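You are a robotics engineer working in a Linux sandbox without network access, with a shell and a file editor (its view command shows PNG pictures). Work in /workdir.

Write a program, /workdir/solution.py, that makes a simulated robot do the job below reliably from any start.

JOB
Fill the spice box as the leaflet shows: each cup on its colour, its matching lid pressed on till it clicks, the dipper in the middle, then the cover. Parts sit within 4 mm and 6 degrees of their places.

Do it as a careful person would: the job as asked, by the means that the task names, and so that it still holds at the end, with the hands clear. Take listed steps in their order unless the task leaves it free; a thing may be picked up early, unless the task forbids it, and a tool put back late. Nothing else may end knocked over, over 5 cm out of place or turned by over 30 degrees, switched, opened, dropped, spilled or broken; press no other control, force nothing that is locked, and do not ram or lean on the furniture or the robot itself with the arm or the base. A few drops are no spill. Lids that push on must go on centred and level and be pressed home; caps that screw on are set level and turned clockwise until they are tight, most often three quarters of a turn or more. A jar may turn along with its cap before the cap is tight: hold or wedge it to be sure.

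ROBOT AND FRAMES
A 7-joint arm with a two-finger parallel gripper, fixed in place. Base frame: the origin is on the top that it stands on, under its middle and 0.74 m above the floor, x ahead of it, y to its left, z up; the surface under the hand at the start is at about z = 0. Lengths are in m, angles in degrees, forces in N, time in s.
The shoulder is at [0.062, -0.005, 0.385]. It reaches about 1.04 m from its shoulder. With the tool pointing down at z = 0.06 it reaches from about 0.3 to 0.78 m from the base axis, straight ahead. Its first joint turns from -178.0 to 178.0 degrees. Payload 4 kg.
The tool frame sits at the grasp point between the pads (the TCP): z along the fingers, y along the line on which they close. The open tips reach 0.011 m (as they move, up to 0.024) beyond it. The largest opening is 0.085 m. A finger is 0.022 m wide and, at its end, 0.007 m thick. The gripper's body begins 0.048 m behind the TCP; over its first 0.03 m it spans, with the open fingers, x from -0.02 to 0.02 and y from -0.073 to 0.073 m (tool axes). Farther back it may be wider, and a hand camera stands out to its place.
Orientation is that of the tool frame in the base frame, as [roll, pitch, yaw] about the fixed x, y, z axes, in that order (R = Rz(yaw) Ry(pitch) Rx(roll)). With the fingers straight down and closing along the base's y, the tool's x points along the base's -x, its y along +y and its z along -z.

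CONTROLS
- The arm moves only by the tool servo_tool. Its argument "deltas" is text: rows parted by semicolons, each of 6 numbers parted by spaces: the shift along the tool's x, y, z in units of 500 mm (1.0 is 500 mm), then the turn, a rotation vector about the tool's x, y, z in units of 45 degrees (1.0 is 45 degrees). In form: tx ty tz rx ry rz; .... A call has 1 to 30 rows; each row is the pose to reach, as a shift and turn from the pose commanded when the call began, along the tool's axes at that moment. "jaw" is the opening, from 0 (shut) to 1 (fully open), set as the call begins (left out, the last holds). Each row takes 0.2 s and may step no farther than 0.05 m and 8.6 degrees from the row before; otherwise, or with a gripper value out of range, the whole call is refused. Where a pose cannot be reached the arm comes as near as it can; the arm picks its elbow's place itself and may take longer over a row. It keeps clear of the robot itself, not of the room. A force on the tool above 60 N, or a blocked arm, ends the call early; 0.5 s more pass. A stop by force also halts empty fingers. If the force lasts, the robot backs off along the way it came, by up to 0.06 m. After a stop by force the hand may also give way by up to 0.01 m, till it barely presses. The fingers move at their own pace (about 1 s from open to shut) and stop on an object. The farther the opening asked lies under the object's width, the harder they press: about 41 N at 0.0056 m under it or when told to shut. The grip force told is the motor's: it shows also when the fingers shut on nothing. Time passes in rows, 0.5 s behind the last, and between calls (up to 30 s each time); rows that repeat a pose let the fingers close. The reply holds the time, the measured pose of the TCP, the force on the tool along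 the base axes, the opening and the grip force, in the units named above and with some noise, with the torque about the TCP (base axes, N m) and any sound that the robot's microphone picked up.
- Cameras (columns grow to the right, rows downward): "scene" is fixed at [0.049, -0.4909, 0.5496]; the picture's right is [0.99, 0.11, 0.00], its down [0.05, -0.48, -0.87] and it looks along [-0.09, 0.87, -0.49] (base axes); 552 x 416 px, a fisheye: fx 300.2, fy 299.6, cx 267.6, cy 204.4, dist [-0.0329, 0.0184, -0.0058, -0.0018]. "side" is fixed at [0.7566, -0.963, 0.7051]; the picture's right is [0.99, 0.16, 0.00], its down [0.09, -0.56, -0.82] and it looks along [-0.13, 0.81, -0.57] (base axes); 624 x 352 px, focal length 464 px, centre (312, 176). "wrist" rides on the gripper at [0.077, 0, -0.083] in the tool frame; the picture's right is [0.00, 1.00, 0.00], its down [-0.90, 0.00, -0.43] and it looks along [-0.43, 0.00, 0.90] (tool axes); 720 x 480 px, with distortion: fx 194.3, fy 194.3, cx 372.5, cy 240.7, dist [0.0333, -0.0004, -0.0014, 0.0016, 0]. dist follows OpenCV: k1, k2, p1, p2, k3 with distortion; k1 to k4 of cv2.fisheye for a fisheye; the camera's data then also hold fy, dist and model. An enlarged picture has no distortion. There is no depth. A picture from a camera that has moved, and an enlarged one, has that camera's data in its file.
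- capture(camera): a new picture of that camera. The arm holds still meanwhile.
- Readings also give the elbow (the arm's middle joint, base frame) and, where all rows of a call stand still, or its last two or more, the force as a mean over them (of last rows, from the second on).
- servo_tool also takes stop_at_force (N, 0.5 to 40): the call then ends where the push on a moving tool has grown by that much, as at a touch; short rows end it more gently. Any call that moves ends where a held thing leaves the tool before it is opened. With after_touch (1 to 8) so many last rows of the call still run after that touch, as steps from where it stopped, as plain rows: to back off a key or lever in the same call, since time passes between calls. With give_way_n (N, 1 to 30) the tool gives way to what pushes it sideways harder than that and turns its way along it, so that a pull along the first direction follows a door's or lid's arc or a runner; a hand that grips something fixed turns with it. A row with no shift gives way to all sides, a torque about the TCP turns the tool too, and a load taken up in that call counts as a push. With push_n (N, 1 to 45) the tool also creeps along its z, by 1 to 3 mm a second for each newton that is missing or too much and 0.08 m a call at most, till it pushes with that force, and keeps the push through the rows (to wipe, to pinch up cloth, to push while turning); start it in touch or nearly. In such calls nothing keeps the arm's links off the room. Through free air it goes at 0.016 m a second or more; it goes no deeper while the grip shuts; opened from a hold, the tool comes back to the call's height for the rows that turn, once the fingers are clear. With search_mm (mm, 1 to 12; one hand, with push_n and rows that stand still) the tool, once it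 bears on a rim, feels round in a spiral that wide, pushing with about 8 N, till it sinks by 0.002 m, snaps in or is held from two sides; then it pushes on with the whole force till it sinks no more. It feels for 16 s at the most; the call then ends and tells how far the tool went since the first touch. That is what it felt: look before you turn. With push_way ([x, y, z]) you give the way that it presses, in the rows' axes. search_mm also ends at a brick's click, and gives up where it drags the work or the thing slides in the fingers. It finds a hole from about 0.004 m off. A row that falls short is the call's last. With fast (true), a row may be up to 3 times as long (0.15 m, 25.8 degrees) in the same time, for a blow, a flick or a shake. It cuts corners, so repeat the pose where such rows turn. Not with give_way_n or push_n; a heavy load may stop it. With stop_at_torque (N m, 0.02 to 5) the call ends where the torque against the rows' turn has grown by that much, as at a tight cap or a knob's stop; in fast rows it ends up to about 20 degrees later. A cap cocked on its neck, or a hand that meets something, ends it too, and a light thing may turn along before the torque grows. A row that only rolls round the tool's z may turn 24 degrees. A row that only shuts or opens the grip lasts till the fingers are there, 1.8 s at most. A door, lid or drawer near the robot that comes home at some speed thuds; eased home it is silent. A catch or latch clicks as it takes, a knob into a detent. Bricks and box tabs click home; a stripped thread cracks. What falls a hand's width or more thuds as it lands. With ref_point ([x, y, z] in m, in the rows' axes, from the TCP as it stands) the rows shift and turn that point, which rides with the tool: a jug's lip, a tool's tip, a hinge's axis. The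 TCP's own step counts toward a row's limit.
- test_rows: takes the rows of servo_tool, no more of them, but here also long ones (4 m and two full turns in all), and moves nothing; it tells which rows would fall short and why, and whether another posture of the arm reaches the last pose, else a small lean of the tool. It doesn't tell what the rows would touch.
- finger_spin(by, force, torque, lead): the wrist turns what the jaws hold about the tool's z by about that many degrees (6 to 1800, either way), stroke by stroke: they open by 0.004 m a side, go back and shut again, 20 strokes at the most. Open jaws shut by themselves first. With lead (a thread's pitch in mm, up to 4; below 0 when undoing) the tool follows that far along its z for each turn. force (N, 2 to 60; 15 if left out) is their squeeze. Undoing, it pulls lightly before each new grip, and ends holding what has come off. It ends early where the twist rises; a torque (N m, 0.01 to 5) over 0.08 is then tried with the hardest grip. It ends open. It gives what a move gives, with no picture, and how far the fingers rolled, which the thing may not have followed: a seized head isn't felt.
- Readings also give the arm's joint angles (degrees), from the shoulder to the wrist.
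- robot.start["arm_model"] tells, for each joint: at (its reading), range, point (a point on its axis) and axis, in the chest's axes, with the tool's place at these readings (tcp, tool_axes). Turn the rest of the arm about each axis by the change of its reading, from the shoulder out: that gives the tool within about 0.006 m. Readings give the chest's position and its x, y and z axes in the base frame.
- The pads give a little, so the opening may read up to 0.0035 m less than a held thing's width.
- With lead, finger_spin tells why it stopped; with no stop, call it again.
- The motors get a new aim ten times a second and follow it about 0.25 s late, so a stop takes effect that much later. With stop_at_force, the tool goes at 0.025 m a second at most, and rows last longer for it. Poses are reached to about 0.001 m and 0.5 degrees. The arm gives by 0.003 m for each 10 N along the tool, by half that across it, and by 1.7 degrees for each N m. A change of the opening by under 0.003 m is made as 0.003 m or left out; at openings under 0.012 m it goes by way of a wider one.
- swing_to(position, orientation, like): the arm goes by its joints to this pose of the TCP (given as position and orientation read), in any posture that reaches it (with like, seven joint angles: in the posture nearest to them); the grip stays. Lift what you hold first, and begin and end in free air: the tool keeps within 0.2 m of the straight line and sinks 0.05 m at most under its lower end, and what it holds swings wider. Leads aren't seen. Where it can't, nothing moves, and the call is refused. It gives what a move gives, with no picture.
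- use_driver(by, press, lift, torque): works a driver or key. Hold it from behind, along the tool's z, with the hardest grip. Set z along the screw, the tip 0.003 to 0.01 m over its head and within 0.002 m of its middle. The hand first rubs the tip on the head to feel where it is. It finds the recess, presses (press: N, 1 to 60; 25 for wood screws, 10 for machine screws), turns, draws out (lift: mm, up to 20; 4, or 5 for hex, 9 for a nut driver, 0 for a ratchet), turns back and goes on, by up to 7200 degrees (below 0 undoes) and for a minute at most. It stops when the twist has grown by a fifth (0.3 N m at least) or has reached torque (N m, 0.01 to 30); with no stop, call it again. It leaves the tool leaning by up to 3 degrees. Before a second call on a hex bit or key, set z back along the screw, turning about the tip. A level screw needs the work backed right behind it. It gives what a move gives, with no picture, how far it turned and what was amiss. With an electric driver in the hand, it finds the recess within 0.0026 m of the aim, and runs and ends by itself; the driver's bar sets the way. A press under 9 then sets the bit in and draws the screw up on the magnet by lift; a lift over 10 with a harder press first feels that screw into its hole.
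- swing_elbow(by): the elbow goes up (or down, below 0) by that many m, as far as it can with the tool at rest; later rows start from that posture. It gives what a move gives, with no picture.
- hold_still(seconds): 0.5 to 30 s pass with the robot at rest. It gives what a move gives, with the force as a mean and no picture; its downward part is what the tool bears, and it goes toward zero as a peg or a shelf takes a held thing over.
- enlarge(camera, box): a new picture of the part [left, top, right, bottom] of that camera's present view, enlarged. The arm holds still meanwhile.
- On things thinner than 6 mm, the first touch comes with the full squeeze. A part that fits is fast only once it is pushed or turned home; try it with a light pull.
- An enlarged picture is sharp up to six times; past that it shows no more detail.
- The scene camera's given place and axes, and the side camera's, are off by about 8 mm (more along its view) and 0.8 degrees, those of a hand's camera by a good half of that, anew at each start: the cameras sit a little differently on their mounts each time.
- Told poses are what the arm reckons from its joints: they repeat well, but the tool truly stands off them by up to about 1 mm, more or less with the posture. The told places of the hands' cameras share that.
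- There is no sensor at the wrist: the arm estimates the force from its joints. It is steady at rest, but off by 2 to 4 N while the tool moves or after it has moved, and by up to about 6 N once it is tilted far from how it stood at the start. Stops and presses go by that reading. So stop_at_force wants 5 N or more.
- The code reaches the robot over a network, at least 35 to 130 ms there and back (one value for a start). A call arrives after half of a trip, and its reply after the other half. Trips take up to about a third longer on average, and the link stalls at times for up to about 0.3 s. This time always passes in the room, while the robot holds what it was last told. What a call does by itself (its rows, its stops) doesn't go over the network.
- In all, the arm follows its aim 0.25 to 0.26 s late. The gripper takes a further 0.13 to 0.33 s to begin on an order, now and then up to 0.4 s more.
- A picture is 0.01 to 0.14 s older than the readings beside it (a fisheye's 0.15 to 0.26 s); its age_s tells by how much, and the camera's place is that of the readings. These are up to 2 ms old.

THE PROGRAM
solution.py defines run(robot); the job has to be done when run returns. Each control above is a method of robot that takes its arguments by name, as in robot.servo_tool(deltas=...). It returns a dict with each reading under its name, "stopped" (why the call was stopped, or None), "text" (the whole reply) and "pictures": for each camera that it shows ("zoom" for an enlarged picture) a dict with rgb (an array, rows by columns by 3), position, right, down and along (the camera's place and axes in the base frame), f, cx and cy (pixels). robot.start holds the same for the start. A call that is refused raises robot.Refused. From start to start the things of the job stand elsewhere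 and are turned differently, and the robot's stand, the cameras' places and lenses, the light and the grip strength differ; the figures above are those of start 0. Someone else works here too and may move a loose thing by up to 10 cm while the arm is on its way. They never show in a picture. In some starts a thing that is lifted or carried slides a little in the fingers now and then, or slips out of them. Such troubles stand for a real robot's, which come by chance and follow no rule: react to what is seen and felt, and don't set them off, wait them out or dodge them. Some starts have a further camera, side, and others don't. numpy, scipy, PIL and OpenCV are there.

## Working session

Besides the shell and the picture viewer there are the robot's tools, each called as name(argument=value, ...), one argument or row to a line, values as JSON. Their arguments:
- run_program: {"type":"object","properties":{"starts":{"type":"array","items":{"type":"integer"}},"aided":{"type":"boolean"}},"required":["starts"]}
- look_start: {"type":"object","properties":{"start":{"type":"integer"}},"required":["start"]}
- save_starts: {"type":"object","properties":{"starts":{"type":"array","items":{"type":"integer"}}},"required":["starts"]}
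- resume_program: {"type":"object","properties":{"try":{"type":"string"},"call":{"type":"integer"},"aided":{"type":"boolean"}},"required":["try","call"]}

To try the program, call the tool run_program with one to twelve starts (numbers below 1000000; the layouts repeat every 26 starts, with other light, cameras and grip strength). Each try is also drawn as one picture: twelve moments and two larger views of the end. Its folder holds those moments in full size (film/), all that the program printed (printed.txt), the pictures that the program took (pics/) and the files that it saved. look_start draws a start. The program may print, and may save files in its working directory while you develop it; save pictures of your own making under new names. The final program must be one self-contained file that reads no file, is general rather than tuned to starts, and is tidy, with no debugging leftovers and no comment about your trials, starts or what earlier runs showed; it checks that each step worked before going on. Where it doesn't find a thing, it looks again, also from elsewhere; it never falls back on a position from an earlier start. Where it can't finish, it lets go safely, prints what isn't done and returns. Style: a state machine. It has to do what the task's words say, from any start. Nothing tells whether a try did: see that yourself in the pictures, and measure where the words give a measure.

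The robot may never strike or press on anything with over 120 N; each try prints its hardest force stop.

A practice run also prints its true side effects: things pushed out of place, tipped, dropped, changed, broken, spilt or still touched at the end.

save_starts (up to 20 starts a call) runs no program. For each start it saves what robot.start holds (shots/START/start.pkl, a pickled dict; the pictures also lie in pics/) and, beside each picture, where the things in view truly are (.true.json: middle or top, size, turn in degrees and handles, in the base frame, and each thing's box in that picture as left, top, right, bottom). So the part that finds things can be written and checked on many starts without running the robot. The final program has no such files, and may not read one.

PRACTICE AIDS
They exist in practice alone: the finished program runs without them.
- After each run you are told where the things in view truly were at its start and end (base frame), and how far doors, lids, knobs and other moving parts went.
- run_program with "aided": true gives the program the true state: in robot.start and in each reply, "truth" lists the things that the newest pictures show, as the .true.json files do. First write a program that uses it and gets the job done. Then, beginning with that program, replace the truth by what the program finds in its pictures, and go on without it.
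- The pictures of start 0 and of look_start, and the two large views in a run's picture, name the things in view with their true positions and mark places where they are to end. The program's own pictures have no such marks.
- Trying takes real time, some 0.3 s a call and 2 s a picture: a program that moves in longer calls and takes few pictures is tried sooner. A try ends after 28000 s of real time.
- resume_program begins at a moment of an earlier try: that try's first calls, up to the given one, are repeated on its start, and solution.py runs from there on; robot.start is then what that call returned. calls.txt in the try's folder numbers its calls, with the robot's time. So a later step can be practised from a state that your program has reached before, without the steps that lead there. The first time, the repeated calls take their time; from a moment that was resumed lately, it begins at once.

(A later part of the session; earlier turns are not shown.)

```bash
cd /workdir; cat src/f_find.py
```

```text
# ---------------------------------------------------------------------------------------------
# Finding things
# ---------------------------------------------------------------------------------------------

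SURE = 0.42                       # the share of its edges from which on a thing counts as seen
FAINT = 0.6                       # the board's and the leaflet's long edges are borne out only this well
LIKELY, CERTAIN = 0.36, 0.43      # the merits from which on a lead to a lost thing is followed up, and believed
KNOB_SHOWS = 0.25                 # the share of a knob's edges that tells a lid from a cup
TINTS = np.array([(0.28, -0.9, 0.1), (0.8, -0.3, -0.1), (0.03, -0.1, 0.15), (-0.3, -0.75, -0.3), (0.1, -0.15, -0.7)])
STEEL = (0.1, -0.25, -0.05)
TINT_RANGE = ([-0.4, -0.9, -0.7], [0.8, 0.0, 0.15])
SLIDES, SLIDES_AND_SPINS = freedoms((1, 1, 0), (0, 0, 0)), freedoms((1, 1, 0), (0, 0, 1))
RIM = Shape(np.vstack([circle(0.107, 0.0, PAINT, 48), circle(0.107, 0.0115, OUTLINE, 72)]), np.zeros((0, 3)), [],
            hub=0.01, radius=0.11)
KNOB = Shape(LID.edges[LID.edges[:, 2] > 0.02], LID.walls, [], hub=0.024, radius=0.012)
FILLING = Shape(circle(0.0243, 0.0317, INSIDE, 48, faces=1.6), np.zeros((0, 3)), [], hub=0.03, radius=0.025,
                paint=disc(0.013, 0.0317))
HANDLE = Shape(handle_edges(), np.zeros((0, 3)), [], hub=0.04, radius=0.025, round=False)


def patch(middle, reach, step, height):
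    """Points of a level square grid."""
    return grid(middle[0] + around(reach, step), middle[1] + around(reach, step), [height])


def peaks(places, scores, apart, count):
    """The best places, no two of them nearer than apart."""
    found = []
    while len(found) < count and scores.max(initial=0.0) > 0:
        found.append(places[scores.argmax()])
        scores = np.where(norm(places - found[-1]) < apart, 0.0, scores)
    return found


def likely_places(shape, places, shots, blur, count):
    """Where the upright shape looks most like what one of the pictures shows."""
    scores = np.zeros(len(places))
    for shot in shots:
        inside = np.flatnonzero(shot.frames(places + shape.hub * UP))
        if len(inside):
            scores[inside] = np.maximum(scores[inside], match(shape, frame(places[inside]), [shot], blur))
    return peaks(places, scores, 0.6 * shape.radius, count)


def fit(shape, seeds, shots, freedom, blur):
    """The shape's best pose near the seeds, and the share of its edges that the pictures bear out."""
    shots = [shot for shot in shots if shot.frames(carry(seeds[0], shape.edges[:, :3])).mean() > 0.4]
    if not shots:
        return seeds[0], 0.0
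    spread = np.where(np.abs(freedom[:, :3]).any(1, keepdims=True), blur / 0.002, min(1.0, 0.1 / shape.radius))
    return refine(shape, search(shape, seeds, shots, freedom * spread, blur), shots, freedom)


def seeds_round(shape, pose, reach, step, yaws=(0.0,)):
    """The pose, shifted about on the level and spun by each of the yaws."""
    return nudged(shape, pose, grid(around(reach, step), around(reach, step), [0], [0], [0], yaws))


def best_of(fits):
    return max(fits, key=lambda found: found[1], default=(None, 0.0))


def polish(shape, seeds, shots, freedom, keep=12):
    """Like fit, but from many starts: edges that run close together make for false fits near the true one."""
    likely = np.argsort(-match(shape, seeds, shots, 0.001))[:keep]
    best = best_of(refine(shape, pose, shots, freedom) for pose in seeds[likely])
    steps = 0.7 * np.vstack([freedom, -freedom]) * np.repeat([1.0, 0.04 / shape.radius], 3)
    while True:
        beside = best_of(refine(shape, pose, shots, freedom, (0.001, 0.0008, 0.0008))
                         for pose in nudged(shape, best[0], steps))
        if beside[1] < best[1] + 0.004:
            return best
        best = beside


def find_box(places, shots):
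    """The box, up to a fifth of a turn, from the one picture that shows it best."""
    return best_of(fit(BOX, seeds_round(BOX, frame(place), 0.008, 0.004, np.arange(0, 72, 6)), [shot],
                       SLIDES_AND_SPINS, 0.003)
                   for shot in shots for place in likely_places(RIM, places, [shot], 0.005, 6))


def find_cover(places, shots):
    return best_of(fit(COVER, seeds_round(COVER, frame(place), 0.012, 0.004), [shot], SLIDES, 0.003)
                   for shot in shots for place in likely_places(COVER, places, [shot], 0.005, 3))


def slid_to_ends(board, shots):
    """The board's pose, slid along its length to where the pictures show its colour, not the table's."""
    along, across = around(0.7, 0.005), np.append(around(0.12, 0.02), [-0.16, -0.17, -0.18])
    points = carry(board, grid(along, across, [BOARD_TOP])).reshape(len(along), -1, 3)
    on_board, amid = np.abs(across) < BOARD_HALF[1], np.abs(along)[:, None] < 0.25
    wood = np.zeros(len(along))
    for shot in shots:
        shows, tints = shot.shows(points), shot.tints(points)[..., :2]
        samples = [tints[shows & amid & side] for side in (on_board, ~on_board)]
        if min(map(len, samples)) > 30:
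            inside, outside = (np.median(some, 0) for some in samples)
            wood += np.sum(shows * on_board * np.sign(norm(tints - outside) - norm(tints - inside)), axis=1)
    slides = around(0.25, 0.005)
    return board @ frame([slides[np.argmax((np.abs(along - slides[:, None]) < BOARD_HALF[0]) @ wood)], 0.0, 0.0])


def find_board(box, cover, shots):
    """The board that the box and the cover stand on, with its y away from the robot."""
    shots = [shot.without([box, cover]) for shot in shots]
    along = origin(cover.pose) - origin(box.pose)
    yaw = bearing(along * np.sign(np.cross(along, origin(box.pose))[2]))
    seeds = shifted(spin(yaw + around(44, 2))[:, None], origin(box.pose) * [1, 1, 0])
    seeds = (seeds @ frame(grid(around(0.16, 0.04), around(0.136, 0.008), [0]))).reshape(-1, 4, 4)
    seeds = seeds[np.abs(carry(inverse(seeds), origin(cover.pose)[None])[:, 0, 1]) < BOARD_HALF[1]]
    rough = slid_to_ends(fit(BOARD, seeds, shots, SLIDES_AND_SPINS, 0.005)[0], shots)
    pose, share = fit(BOARD, rough @ frame(grid(around(0.02, 0.004), [0], [0])), shots, SLIDES_AND_SPINS, 0.002)
    return pose, share / FAINT


def find_leaflet(board, shots):
    seeds = board @ nudged(LEAFLET, frame(), grid(around(0.2, 0.01), 0.3 + around(0.07, 0.007), [0], [0], [0],
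                                                  around(14, 2)))
    seeds = seeds[np.argsort(norm(origin(seeds) - origin(seeds).mean(0)))]
    pose, share = fit(LEAFLET, seeds, shots, SLIDES_AND_SPINS, 0.005)
    return pose, share / FAINT


def calibrate(eye, box, shots):
    """Set the eye's mount so that all pictures put the box in the same place, and give that place."""
    marks = np.array([SEAT_CIRCLE * heading(b) + BOX.hub * UP for b in SEAT_BEARINGS])
    freedom = freedoms(turns=(0.3, 0.3, 1))
    for reach in (0.021, 0.003):
        seeds = seeds_round(BOX, box, reach, 0.003, around(3, 3))
        fits = [(shot, *best_of(fit(BOX, raised(seeds, height), [shot], freedom, 0.0015)
                                for height in around(0.014, 0.007))) for shot in shots]
        sightings = [(shot, shot.pixels(carry(polish(BOX, pose[None], [shot], freedom)[0], marks)))
                     for shot, pose, share in fits if share > SURE]

        def unpack(guess):
            mount = eye.told_mount @ shifted(turn(guess[3:6] * 0.5), guess[:3] * 0.005)
            return mount, nudged(BOX, box, 10 * guess[6:] @ SLIDES_AND_SPINS)

        def misses(guess):
            mount, pose = unpack(guess)
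            return np.hstack([(shot.pixels(carry(pose, marks), shot.tool @ mount) - seen).ravel()
                              / (0.0005 * shot.scale(origin(box))) for shot, seen in sightings] + [guess])

        solved = least_squares(misses, np.zeros(9), loss='soft_l1')
        if len(sightings) < 3 or np.median(np.abs(solved.fun)) > 3.0:
            raise Trouble('the pictures of the box do not agree')
        eye.mount, box = unpack(solved.x)
    eye.calibrated = True
    return box


def tint_of(paint, pose, shots, aslant):
    """The tint of those painted points that are seen at most this much aslant; None if there are too few."""
    points, normals = carry(pose, paint[:, :3]), paint[:, 3:] @ pose[:3, :3].T
    seen = [shot.shows(points) & (angle_between(normals, origin(shot.pose) - points) < aslant) for shot in shots]
    tints = np.vstack([shot.tints(points[some]) for shot, some in zip(shots, seen)])
    return np.clip(np.median(tints, 0), *TINT_RANGE) if len(tints) >= 3 else None


def colour_misfits(paint, pose, shots, aslant=45):
    """How unlike each of the five colours these painted points look; None if they don't show."""
    tint = tint_of(paint, pose, shots, aslant)
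    return None if tint is None else norm(tint - TINTS)


def has_its_colour(thing, pose, shot):
    misfits = None if thing.colour is None else colour_misfits(thing.shape.paint, pose, [shot])
    return misfits is None or misfits[thing.colour] < misfits.min() + 0.25


def turned_by_colours(room, box, shots):
    """The box's pose, turned by as many fifths of a turn as makes its colours fit."""
    def misfit(pose):
        total = 0.0
        for cup, lid, seat in zip(room.cups, room.lids, SEAT_BEARINGS):
            paint = LID.paint if lid.placed else CUP.paint if cup.placed else disc(0.017, 0.0)
            height = BOX_FLOOR + LID_ON_CUP * lid.placed
            misfits = colour_misfits(paint, pose @ frame(SEAT_CIRCLE * heading(seat) + height * UP), shots)
            total += 0.5 if misfits is None else misfits[cup.colour]
        return total

    return min(box @ spin(SEAT_BEARINGS - SEAT_BEARINGS[0]), key=misfit)


def find_filled_box(room, shot):
    """The box near where it was, known by its rim and by the cups and lids that it holds."""
    edges = [BOX.edges[norm(BOX.edges[:, :2]) > 0.095]]
    for cup, lid in zip(room.cups, room.lids):
        seat = SEAT_CIRCLE * heading(SEAT_BEARINGS[cup.colour])
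        if cup.placed:
            edges.append(circle(0.0264, BOX_FLOOR + LID_ON_CUP + 0.0084, CREASE, 66, at=seat[:2]) if lid.placed
                         else circle(0.0246, BOX_FLOOR + 0.0417, CREASE, 66, at=seat[:2]))
        else:
            edges.append(BOX.edges[norm((BOX.edges[:, :3] - seat)[:, :2]) < 0.03])
    filled = Shape(np.vstack(edges), BOX.walls, BOX.solids, BOX.hub, BOX.radius, round=False)
    places = likely_places(RIM, patch(origin(room.box.pose), 0.14, 0.005, BOARD_TOP), [shot], 0.004, 3)
    return best_of(fit(filled, seeds_round(filled, frame(place), 0.006, 0.003, np.arange(0, 360, 5)), [shot],
                       SLIDES_AND_SPINS, 0.002) for place in places)


def find_held(shape, grasp, shot):
    """The thing between the pads, where it may have slid and swung since it was gripped."""
    pads = frame((fingertip(grasp.width) - 0.005) * UP)
    slides = grid(around(0.01, 0.002), [0.0], around(0.014, 0.002), around(27, 3))
    seeds = shot.tool @ pads @ shifted(pitch(slides[:, 3]), slides[:, :3]) @ inverse(grasp.tool @ pads)
    freedom = freedoms((1, 0.4, 1), (0.3, 0.6, 0 if shape.round else 0.6))
    freedom = (freedom.reshape(-1, 3) @ shot.tool[:3, :3].T).reshape(-1, 6)
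    slight = (norm(slides[:, :3]) < 0.003) & (np.abs(slides[:, 3]) < 4)
    (pose, share), slid = (polish(shape, some, [shot], freedom, 25) for some in (seeds[slight], seeds[~slight]))
    if slid[1] > share + 0.02:
        pose, share = slid
    return twinned(pose, shot.tool @ inverse(grasp.tool)) if shape.round else pose, share


def settled(shape, pose, shot, levels):
    """The pose moved along the line of sight till the thing rests on a level, unless it is well above."""
    sight = unit(shape.middle(pose) - origin(shot.pose))
    drop = min(np.array(levels) - carry(pose, shape.skin)[:, 2].min(), key=abs)
    return shifted(pose, sight * drop / sight[2]) if drop > -0.015 else pose


def brass(points, shot):
    """From 0 to 1, how deep a yellow the picture shows at these points."""
    red, blue, _ = np.moveaxis(shot.tints(points), -1, 0)
    return np.clip((-0.45 - blue) / 0.4, 0.0, 1.0) * (np.abs(red - 0.35) < 0.33) * shot.shows(points)


def brass_round(hubs, shot):
    """Above 0 where there is enough brass round a point for the dipper's bowl to be there."""
    return brass(hubs[:, None] + disc(0.009, 0.0)[:, :3], shot).mean(1) - 0.3


def judged(shape, shots, pose, share):
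    """A fit; for the dipper, marked down unless its handle is borne out too, for its bowl says little of its turn."""
    if shape is DIPPER:
        face = carry(pose, grid([HANDLE_OFFSET], [-0.001, 0.001], np.linspace(0.025, 0.058, 12)))
        share *= (0.6 + 0.15 * np.mean([brass(face, shot) for shot in shots])
                  + 0.35 * match(HANDLE, pose[None], shots, 0.0003)[0])
    return pose, share


def right_way_up(thing, pose, shots):
    """A cup's outside looks the same end for end: the open end is told by the spice in it."""
    def openness(pose):
        tint = tint_of(FILLING.paint, pose, shots, 62)
        if tint is None:
            return 0.0
        return (min(trace(FILLING, pose[None], shots, 0.0007)[0], 0.25) - 0.13 + 0.08 * (tilt(pose) < 45)
                + 0.5 * (norm(tint - STEEL) - norm(tint - TINTS[thing.colour])))

    return max(pose, pose @ shifted(pitch(180.0), 0.0425 * UP), key=openness) if thing.shape is CUP else pose


def attitudes(shape, yaws, lean, rolls):
    """Poses with the shape's hub at the origin: rolled about its axis, which leans toward each of the yaws."""
    ways = grid(yaws, [lean], rolls)
    return spin(ways[:, 0]) @ pitch(ways[:, 1]) @ spin(ways[:, 2]) @ frame(-shape.hub * UP)


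def examine(shape, hub, shots, levels, hunches=()):
    """The shape with its hub about there: standing on one of the levels if it fits so, else leaning or lying.

    Gives its pose and the share of its edges that the pictures bear out.
    """
    def seeds(places, *way):
        return shifted(attitudes(shape, *way)[:, None], places).reshape(-1, 4, 4)

    def best(fits):
        return best_of(judged(shape, shots, *found) for found in fits)

    rolls = np.zeros(1) if shape.round else np.arange(0, 360, 10)
    sight, places = hub - origin(shots[-1].pose), patch(hub, 0.009, 0.0015, hub[2])
    standing = best(polish(shape, seeds(places + sight * (level + shape.hub - hub[2]) / sight[2], [0], 0, some),
                           shots, SLIDES if shape.round else SLIDES_AND_SPINS, 8 if shape.round else 3)
                    for level in levels for some in np.array_split(rolls, min(len(rolls), 9)))
    ways = [([0], 0)] + [([yaw], 18) for yaw in range(0, 360, 60)]
    ways += [(yaw + around(15, 15), lean) for yaw in range(0, 360, 45) for lean in (88, 110) if shape is DIPPER]
    places = patch(hub, 0.009, 0.003 if shape.round else 0.0045, hub[2])
    rough = best(fit(shape, seeds(places, *way, rolls[::2]), shots, freedoms(), 0.0015) for way in ways)[0]
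    pose, share = best(polish(shape, seed[None], shots, freedoms()) for seed in [rough, *hunches])
    unlike = tilt(pose) > UPRIGHT or abs(pose[2, 3] - standing[0][2, 3]) > 0.005
    return standing if standing[1] > share - (0.05 if unlike else 0.15) else (pose, share)


def knob_share(pose, shots):
    """How well the pictures bear out the knob of a lid in this pose."""
    return refine(KNOB, pose, shots, SLIDES * 0.1, reaches=(0.001,))[1]


def recognise(thing, shots, levels):
    """The thing's pose from close by; None unless the last picture shows it about where it was."""
    shape = thing.shape
    pose = examine(shape, thing.middle, shots, levels, [thing.pose])[0]
    if tilt(thing.pose) > 45:
        pose = right_way_up(thing, pose, shots)
    share = refine(shape, pose, shots[-1:], 0.5 * SLIDES)[1]
    if share < SURE or not has_its_colour(thing, pose, shots[-1]):
        return None
    return twinned(pose, thing.pose) if shape.round else pose


def plainest_view(point, shots):
    """The picture that shows all round the point, and is the nearest to looking from a little aside."""
    return min(shots, key=lambda shot: abs(angle_between(origin(shot.pose) - point, UP) - 20)
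               + 200 * np.mean(~shot.shows(point + disc(0.045, 0.0)[:, :3])))


@dataclass(eq=False)
class Sighting:
    shape: Shape
    pose: np.ndarray
    doubts: np.ndarray            # for each colour; under 0 it may be so
    knob: float

    def is_near(self, point):
        return norm((self.shape.middle(self.pose) - point)[:2]) < 0.03


def spot(room, shape, places, shots):
    """All that looks like this shape round the places on the table, but for the known things."""
    places = places[room.gap(places + 0.03 * UP) > 0.006] + BOARD_TOP / 2 * UP
    if shape is DIPPER:
        hubs = places + shape.hub * UP
        hubs = peaks(hubs, np.max([brass_round(hubs, shot.without(room.known())) for shot in shots], axis=0), 0.025, 4)
    else:
        hubs = [place + shape.hub * UP for place in likely_places(shape, places, shots, 0.003, 18)]
    for hub in hubs:
        shot, levels = plainest_view(hub, shots), room.levels_at(hub, shape)
        pose, share = examine(shape, hub, [shot], levels)
        pose = settled(shape, pose, shot, levels)
        misfits = np.zeros(1) if shape is DIPPER else colour_misfits(shape.paint, pose, [shot])
        if share > SURE - 0.05 and misfits is not None:
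            sighting = Sighting(shape, pose, misfits - share, knob_share(pose, [shot]) if shape is LID else 0.0)
            if not any(sighting.is_near(other.middle) for other in room.known()):
                yield sighting


def identify(things, sightings):
    """Share the sightings out among the things. From afar a cup and a lid look alike but for the knob."""
    def doubt(thing, sighting, group):
        knob = max(other.knob for other in group) - KNOB_SHOWS
        credit = {LID: knob, CUP: -knob, DIPPER: 0.0}[thing.shape]
        if sighting.shape is not thing.shape or credit < -0.07:
            return 0.0
        return min(sighting.doubts[thing.colour or 0] - 2 * min(credit, 0.1), 0.0)

    groups = []                   # each holds the sightings at one spot
    while sightings:
        best = min(sightings, key=lambda one: one.doubts.min() - one.knob)
        groups.append([one for one in sightings if one.is_near(best.shape.middle(best.pose))])
        sightings = [one for one in sightings if one not in groups[-1]]
    costs = [[min(doubt(thing, one, group) for one in group) for thing in things] for group in groups]
    for row, column in zip(*linear_sum_assignment(np.reshape(costs, (len(groups), len(things))))):
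        if costs[row][column] < 0:
            things[column].pose = min(groups[row], key=lambda one: doubt(things[column], one, groups[row])).pose


def take_stock(room, things, places, shots):
    """Seek these cups, lids and the dipper round the places, and note where they are."""
    for shapes in ((LID, CUP), (DIPPER,)):
        wanted = [thing for thing in things if thing.shape in shapes]
        if wanted:
            identify(wanted, [sighting for shape in shapes for sighting in spot(room, shape, places, shots)])


def merit(thing, pose, shot):
    """How far the picture bears out the thing in this pose, colour and all."""
    misfits = None if thing.colour is None else colour_misfits(thing.shape.paint, pose, [shot], 62)
    misfit = 0.0 if misfits is None else 2 * misfits[thing.colour] - misfits.min()
    share = trace(thing.shape, pose[None], [shot], 0.0007)[0]
    return judged(thing.shape, [shot], pose, share)[1] - 0.4 * max(misfit - 0.4, 0.0)


def home_in(thing, seeds, shots):
    """The thing's best pose near the seeds, whichever way it lies."""
    sight = unit(thing.shape.middle(seeds[0]) - origin(shots[-1].pose))
    pose = search(thing.shape, seeds, shots, np.vstack([freedoms((1, 1, 0)), [*0.008 * sight, 0, 0, 0]]), 0.0025, trace)
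    return right_way_up(thing, refine(thing.shape, pose, shots, freedoms())[0], shots)


def rummage(room, thing, middle, shot):
    """Poses in which the picture may show a thing that has fallen about there, however it lies; the best first."""
    shape = thing.shape
    blur = np.clip(shape.solids[0][0] / 9, 0.002, 0.005)
    ways = np.vstack([attitudes(shape, np.linspace(0, 360, 1 + int(24 * np.sin(np.radians(lean))), endpoint=False),
                                lean, [0] if shape.round else range(0, 360, 30))
                      for lean in ((0, 12, 24, 36) if shape is COVER else (0, 20, 45, 70, 90, 112, 135, 157, 180))])
    hubs = np.vstack([patch(middle, 0.22, 1.8 * blur, height) for height in np.arange(0.022, 0.16, 0.03)])
    gap = room.gap(hubs - max(shape.hub - 0.03, 0.0) * UP)
    hubs = hubs[(gap > -0.02) & (gap < 0.04) & shot.shows(hubs)]
    hubs = hubs[brass_round(hubs, shot) > 0] if shape is DIPPER else hubs
    if not len(hubs):
        return []
    scores = np.array([trace(shape, shifted(way, hubs), [shot], blur) for way in ways])
    sights, leads = unit(hubs - origin(shot.pose)), []
    for sight in peaks(sights, scores.max(0), 1.4 * shape.radius, 12):
        near = np.flatnonzero(norm(sights - sight) < 1.4 * shape.radius)
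        way, hub = np.unravel_index(np.argsort(-scores[:, near], axis=None)[:60], (len(ways), len(near)))
        pose = home_in(thing, shifted(ways[way], hubs[near[hub]]), [shot])
        leads.append((merit(thing, pose, shot), pose))
    return [pose for worth, pose in sorted(leads, key=lambda lead: -lead[0]) if worth > LIKELY]


def confirm(room, thing, lead, shots):
    """The thing's pose if a second picture bears out the lead from the first, and there is room for it; else None."""
    shape = thing.shape
    leans = grid([0], [0], [0], around(15, 15), around(15, 15), [0] if shape.round else around(30, 30))
    depths = np.outer(around(0.04, 0.002), unit(shape.middle(lead) - origin(shots[0].pose)))
    pose = home_in(thing, shifted(nudged(shape, lead, leans)[:, None], depths).reshape(-1, 4, 4), shots)
    plain = examine(shape, shape.middle(pose), shots, room.levels_at(origin(pose), shape), [pose])[0]
    worth, pose = max(((merit(thing, one, shots[-1]), one) for one in (right_way_up(thing, plain, shots), pose)),
                      key=lambda found: found[0] + 0.05 * (tilt(found[1]) < 0.1))
    body = carry(pose, shape.bodies[0])
    fits = body[:, 2].min() > -0.005 and room.fixed_gap(body.mean(0)[None])[0] > -0.005
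    return pose if fits and worth > CERTAIN else None
```

```bash
cd /workdir; cat src/g_plan.py src/z_dev.py
```

```text
# ---------------------------------------------------------------------------------------------
# Grasps
# ---------------------------------------------------------------------------------------------

STAND_OFF = 0.07                  # the hand comes to a thing, and leaves it, along this much of its z
WIDE, LOOSE = 0.018, 0.011        # the jaws open by this much more than a thing's width to take it, to leave it


@dataclass(eq=False)
class Grasp:
    tool: np.ndarray              # the tool's pose in the thing's frame
    width: float
    cost: float


def grasps(spot, width, yaws, leans, lowest=None, depth=0.005, cost=0.0):
    """Grasps with the tips this deep beyond the spot, or else with no corner of them under the lowest height."""
    found = []
    for yaw, lean in grid(yaws, leans):
        sine, cosine = np.sin(np.radians(abs(lean))), np.cos(np.radians(lean))
        depth = depth if lowest is None else (spot[2] - lowest - 0.011 * sine) / cosine
        found.append(Grasp(hand_pose(spot, yaw, lean) @ frame((depth - fingertip(width)) * UP), width, cost))
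    return found


ALL_ROUND = np.arange(0, 360, 15)
GRASPS = {
    CUP: grasps([0.0, 0.0, 0.03], 0.05, ALL_ROUND, around(54, 6), lowest=0.017)
    + grasps([0.0, 0.0, 0.021], 0.05, ALL_ROUND, 180 + around(120, 6), cost=1.0)
    + [Grasp(shifted(pitch(90.0), 0.021 * UP) @ grasp.tool, grasp.width, grasp.cost)      # end to end, as it lies
       for grasp in grasps(np.zeros(3), 0.042, (90, 270), around(42, 6), depth=-0.01, cost=3.0)],
    LID: grasps([0.0, 0.0, 0.021], 0.016, ALL_ROUND, around(42, 6), lowest=0.0122)
    + grasps([0.0, 0.0, 0.005], 0.055, ALL_ROUND, 180 + around(96, 6), cost=3.0),
    COVER: grasps([0.0, 0.0, 0.092], 0.026, ALL_ROUND, around(36, 6), lowest=0.078),
    DIPPER: grasps([HANDLE_OFFSET, 0.0, 0.053], 0.002, (90, 270), around(36, 6), lowest=0.042)
    + grasps([HANDLE_OFFSET, 0.0, 0.053], 0.008, (0, 180), around(36, 6), lowest=0.042, cost=3.0)
    + grasps([0.0, 0.0, 0.016], 0.028, ALL_ROUND, around(180, 6), cost=1.0),
}


def backed(tools, by=STAND_OFF):
    return tools @ frame(-by * UP)


def handling_cost(room, thing, tools, opening, lifted):
    """What it costs to have the hand at these poses, to come and go along its z, and to lift from there."""
    cost = np.maximum.reduce([strain(tools), strain(backed(tools)), strain(raised(tools, lifted))])
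    within = np.flatnonzero(np.isfinite(cost))
    near, points = tools[within], hand_points(opening)
    both = np.vstack([points, hand_points(opening - LOOSE)])
    fingers, body = both[both[:, 2] > -0.065], points[points[:, 2] <= -0.065]
    tight = np.minimum(room.clearance(near, fingers, thing), room.clearance(near, body, thing) / 7)
    above = np.minimum(*(room.clearance(poses, points, thing) for poses in (raised(near, 0.008), backed(near, 0.04))))
    cost[within] += crowding(above, 0.003) + crowding(5 * tight, 0.006)
    return cost


def landing(room, thing, grasp, goals, start):
    """The easiest of the goals for the thing in this grasp, and its cost."""
    tools = goals @ grasp.tool
    lifted = max(room.carrying_height(thing) - goals[0, 2, 3], 0.02)
    cost = handling_cost(room, thing, tools, grasp.width + LOOSE, lifted) + travel(start, tools)
    return goals[np.argmin(cost)], cost.min()


def choose_grasp(room, thing, goals, start, shunned):
    """The best grasp that takes the thing from where it is to one of the goals; None if there is none."""
    level = spin(bearing(thing.pose[2, :3]) if tilt(thing.pose) > UPRIGHT else 0.0)     # puts the pads side by side
    options = [Grasp(level @ grasp.tool, grasp.width, grasp.cost) if grasp.width > 0.01 else grasp
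               for grasp in GRASPS[thing.shape]]
    picks = thing.pose @ np.array([grasp.tool for grasp in options])
    widths, costs = np.array([(grasp.width, grasp.cost) for grasp in options]).T
    lifted = room.carrying_height(thing) - thing.pose[2, 3]
    for width in np.unique(widths):
        costs[widths == width] += handling_cost(room, thing, picks[widths == width], width + WIDE, lifted)
    costs += travel(start, picks)
    for tool in shunned:
        costs += 4 * np.exp(-(norm(turn_of(inverse(tool) @ picks)) / 25.0) ** 2)
    best, least = None, np.inf
    for index in np.argsort(costs):
        if costs[index] >= least:
            break
        total = costs[index] + landing(room, thing, options[index], goals, picks[index])[1]
        if total < least:
            best, least = options[index], total
    return best


def free_spots(room, thing, reaches):
    """Places on the board with room all round, about this far from the shoulder."""
    half = BOARD_HALF - np.clip(thing.shape.solids[0][0] + 0.01, 0.05, 0.1)
    places = carry(room.board.pose, grid(around(half[0], 0.02), around(half[1], 0.01), [BOARD_TOP]))
    gap = np.min([norm((places - origin(other.pose))[:, :2]) - other.shape.solids[0][0]
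                  for other in room.known(but=thing)], axis=0)
    gap = np.minimum(gap, room.fixed_gap(places + 0.1 * UP)) - thing.shape.solids[0][0]
    cost = np.abs(norm((places - SHOULDER)[:, :2]) - np.array(reaches)[:, None]) / 0.05 + 8 * np.exp(-gap / 0.05)
    return places[np.argmin(cost, axis=1)]


def destinations(room, thing):
    """Sets of goals for the thing, the best first: its place, and then stopovers for a new grasp."""
    def stopovers(pose, reaches, turns):
        places = free_spots(room, thing, reaches)
        return shifted(spin(np.add.outer(bearing(places - SHOULDER), turns)) @ pose, places[:, None]).reshape(-1, 4, 4)

    def leaning(lean):              # with its foot along x, and resting on the level
        pose = pitch(tilt(thing.pose) - lean) @ spin(-bearing(-axis(thing.pose))) @ shifted(thing.pose, -thing.middle)
        return raised(pose, -carry(pose, thing.shape.skin)[:, 2].min())

    rolls = spin(ALL_ROUND if thing.shape.round else np.zeros(1))
    yield room.place_of(thing) @ rolls
    if thing.shape is DIPPER:       # standing so, its handle can be taken from either side
        yield stopovers(frame(), [0.45], np.append(around(30, 15), 180 + around(30, 15)))
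    yield stopovers(frame(), [0.34, 0.42, 0.5], ALL_ROUND)
    if tilt(thing.pose) > 35:       # a lid settles flat by itself from a lean; all else lies best with its foot outward
        ways = [(48, 0.5, ALL_ROUND[::2]), (90, 0.56, around(30, 15)), (90, 0.5, ALL_ROUND[::2]),
                (tilt(thing.pose), 0.45, ALL_ROUND[::2])]
        for lean, reach, turns in ways if thing.shape is LID else ways[1:]:
            yield (stopovers(leaning(lean), [reach], turns)[:, None] @ rolls).reshape(-1, 4, 4)


def plan_grasp(room, thing, start, shunned):
    """The grasp for the first of the thing's destinations that has one; None if none has."""
    found = (choose_grasp(room, thing, goals, start, shunned) for goals in destinations(room, thing))
    return next((grasp for grasp in found if grasp is not None), None)


def plan_landing(room, thing, grasp, start, aside=False):
    """The goal for the thing in this grasp, and whether that is only a stopover."""
    for rank, goals in enumerate(destinations(room, thing)):
        goal, cost = landing(room, thing, grasp, goals, start)
        if np.isfinite(cost) and (rank or not aside):
            return goal, rank > 0
    raise Trouble('there is no way to set it down')




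# ---- development wrapper ----
import pickle, time, traceback, copy, resource, builtins
_NAMES={'yellow cup':'turmeric cup','red cup':'chilli cup','white cup':'salt cup','green cup':'cardamom cup','black cup':'pepper cup','dipper':'brass dipper','cover':'spice box cover','box':'spice box',**{f'{c} lid':f'{c} knobbed lid' for c in('yellow','red','white','green','black')}}
def run(robot):
    np.set_printoptions(precision=1,suppress=True,legacy='1.25',linewidth=200)
    G=globals(); LOG=open('log.txt','w',buffering=1); EV=[]; T={}; t0=time.time(); n=[0]; cur=['start']
    def log(*a): builtins.print(*a,file=LOG)
    def snap(): 
        return dict(state=cur[0],thing=job.thing.name,call=n[0],opening=job.arm.opening,error=inverse(job.eye.told_mount)@job.eye.mount,cal=job.eye.calibrated,
            poses={t.name:(None if t.pose is None else t.pose.copy(),t.placed) for t in [job.room.box,job.room.board,job.room.leaflet]+job.room.parts},
            grasp=job.grasp and (job.grasp.tool.copy(),job.grasp.width),goal=job.goal,holding=job.holding,aim=job.arm.aim.copy(),tool=job.arm.pose,truth=dict(T))
    class R:
        Refused=robot.Refused; start=robot.start
        def __getattr__(s,k):
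            def f(**kw):
                z=getattr(robot,k)(**kw); n[0]+=1
                for t in z.get('truth') or []: T[t['name']]=dict(t,call=n[0])
                if k=='enlarge': EV.append(dict(snap(),pic={a:b for a,b in z['pictures']['zoom'].items() if a!='rgb'}))
                else:
                    ex=[l for l in z['text'].splitlines() if l.startswith('heard')]+([z['stopped'][:70]] if z['stopped'] else [])
                    if 'search_mm' in kw: ex.append(' | '.join(l for l in z['text'].splitlines() if 'search' in l or 'feel' in l or 'felt' in l or 'touch' in l))
                    if ex or 'stop_at_force' in kw or cur[0] in('grip','release'): log('      #%d'%n[0],(np.array(z['position'])*1000),'F',z['force'],'op %.1f'%(z['opening']*1000),z['grasp_force'],kw.get('stop_at_force',''),*ex)
                    if JOINTS or 'short' in z['text']: log('        J#%d'%n[0],k if k!='servo_tool' else '',z['joint angles'],'elbow %.2f'%z['elbow'][2],'twist %.0f'%twist_of(job.arm.aim),*[l[:200] for l in z['text'].splitlines() if 'short' in l or 'reach' in l])
                    low[0]=min(low[0],z['elbow'][2])
                return z
            return f
    low=[1.]
    job=Job(R())
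    def miss(t):
        if t.pose is None: return t.name+' NONE'
        s='%s %s t%.1f'%(t.name,origin(t.pose)*1000,tilt(t.pose))+('' if t.shape.round else ' y%.1f'%bearing(t.pose[:3,0]))
        tr=T.get(_NAMES.get(t.name))
        if tr and tr['call']>=n[0]-1: s+=' ERR %s t%s y%s'%((origin(t.pose)+axis(t.pose)*max(x[2] for x in t.shape.solids)/2-tr['centre'])*1000,tr['tilt'],tr['yaw'])
        return s
    def spy(name,show):
        fn=G[name]
        def f(*a,**k):
            r=fn(*a,**k); log('     ',name,show(r,a)); return r
        G[name]=f
    sh=lambda r,a:'None' if r[0] is None else '%s t%.1f y%.0f share %.2f'%(origin(r[0])*1000,tilt(r[0]),bearing(r[0][:3,0]),r[1])
    for k in('find_box','find_cover','find_board','find_leaflet','find_filled_box'): spy(k,sh)
    spy('find_held',lambda r,a:sh(r,a)+' slid %s turn %s'%((lambda d:(origin(d)*1000,turn_of(d)))(inverse(a[2].tool)@r[0]@a[1].tool)))
    spy('calibrate',lambda r,a:'%s %s %s'%(origin(r)*1000,origin(a[0].mount)*1000,turn_of(inverse(a[0].told_mount)@a[0].mount).round(2).tolist()))
    spy('plan_grasp',lambda r,a:r and 'w%.0f lean %.0f pick twist %.0f lean %s'%(r.width*1000,angle_between(axis(r.tool),-UP),twist_of(a[1].pose@r.tool),yaw_and_lean(a[1].pose@r.tool)[1]))
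    spy('plan_landing',lambda r,a:'%s stopover %s twist %.0f'%(origin(r[0])*1000,r[1],twist_of(r[0]@a[2].tool)))
    spy('rummage',lambda r,a:'leads %s'%[(origin(p)*1000).round().tolist() for p in r])
    spy('confirm',lambda r,a:'%s truth %s'%(r if r is None else '%s t%.0f'%(origin(r)*1000,tilt(r)),[(t['centre'],t['tilt'],n[0]-t['call']) for t in [T.get(_NAMES[a[1].name])] if t]))
    ex=G['examine']
    def examine(*a,**k):
        r=ex(*a,**k)
        if cur[0] in('approach','check','inspect'): log('      examine',len(a[2]),sh(r,a))
        return r
    G['examine']=examine; ft=G['polish']
    def fit(shape,*a,**k):
        r=ft(shape,*a,**k)
        if cur[0] in('align','inspect','check') and len(a)==3 and len(a[0])>30 and (shape is BOX or cur[0]=='align'): log('      fit',sh(r,a))
        return r
    G['polish']=fit
    def wrap_state(name):
        fn=getattr(job,name)
        def f():
            cur[0]=name; log('#%d %.0fs t=%.0f %s [%s]'%(n[0],time.time()-t0,job.arm.reply['clock'],name.upper(),job.thing.name))
            try: r=fn()
            except Exception as e:
                log('   !!',repr(e)); raise
            if name=='list_parts' and ONLY: job.room.parts.sort(key=lambda t:t.name not in ONLY)
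            if name=='check' and ONLY and all(t.placed for t in job.room.parts if t.name in ONLY): return job.finish
            if name in('list_parts',): [log('     ',miss(t)) for t in job.room.parts]
            if name=='inspect': log('      unplaced',[t.name for t in job.room.parts if not t.placed and t.pose is not None and job.room.is_over_box(t)])
            if name in('approach','check','seek'): log('     ',miss(job.thing),'' if name!='check' else 'goal %s y%.1f'%(origin(job.goal)*1000,bearing(job.goal[:3,0])))
            if name=='set_down': log('      short %.1f lateral %s'%((job.held_pose()[2,3]-job.goal[2,3])*1000,origin(job.held_pose()-job.goal)[:2]*1000))
            if name=='press': log('      short %.1f'%((job.held_pose()[2,3]-job.goal[2,3])*1000))
            return r
        setattr(job,name,f)
    for k in STATES: wrap_state(k)
    import random
    G['print']=lambda *a:(log('PRINT',*a),builtins.print(*a) if not DROP or 'Not done' in a[0] or 'Error' in a[0] or 'filled' in a[0] else 0)
    if DROP:
        rnd=random.Random(str(robot.start['joint angles'])+str(DROP)); dropped=set(); mv=job.move
        def move(goal,*on,**k):
            if cur[0]=='carry_over' and job.thing.name not in dropped and not job.stopover:
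                dropped.add(job.thing.name)
                if rnd.random()<DROP.get(job.thing.name.split()[-1],0):
                    pts=np.vstack([hand_points(job.arm.opening),carry(inverse(job.grasp.tool),job.thing.shape.skin)])
                    path=route(job.room,job.arm.aim,job.arm.twist,goal,pts,job.thing); i=max(1,min(len(path)-1,int(len(path)*rnd.uniform(*DROP['span']))))
                    job.arm.follow(path[:i]); job.arm.follow(path[i:i+3],opening=job.grasp.width+0.02); job.thing.tries-=1
                    log('DROP',job.thing.name,i,len(path)); raise Trouble('forced drop')
            return mv(goal,*on,**k)
        job.move=move
    try: job.run()
    except Exception: log(traceback.format_exc()); print(traceback.format_exc()[-900:])
    finally:
        builtins.print('real %.0fs calls %d pics %d elbow %.2f mem %d'%(time.time()-t0,n[0],len(EV),low[0],resource.getrusage(0).ru_maxrss/1024))
        start=dict(robot.start); start['pictures']={'wrist':start['pictures']['wrist']}
        pickle.dump(dict(start=start,ev=EV,end=snap()),open('events.pkl','wb'))
import os
ONLY=open('/workdir/only.txt').read().split(',') if os.path.exists('/workdir/only.txt') else None; JOINTS=True
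DROP=eval(open('/workdir/drops.txt').read()) if os.path.exists('/workdir/drops.txt') else None
STATES='survey list_parts choose_part inspect put_aside approach grip carry_over align set_down press release check recover seek seek_box finish give_up'.split()
```

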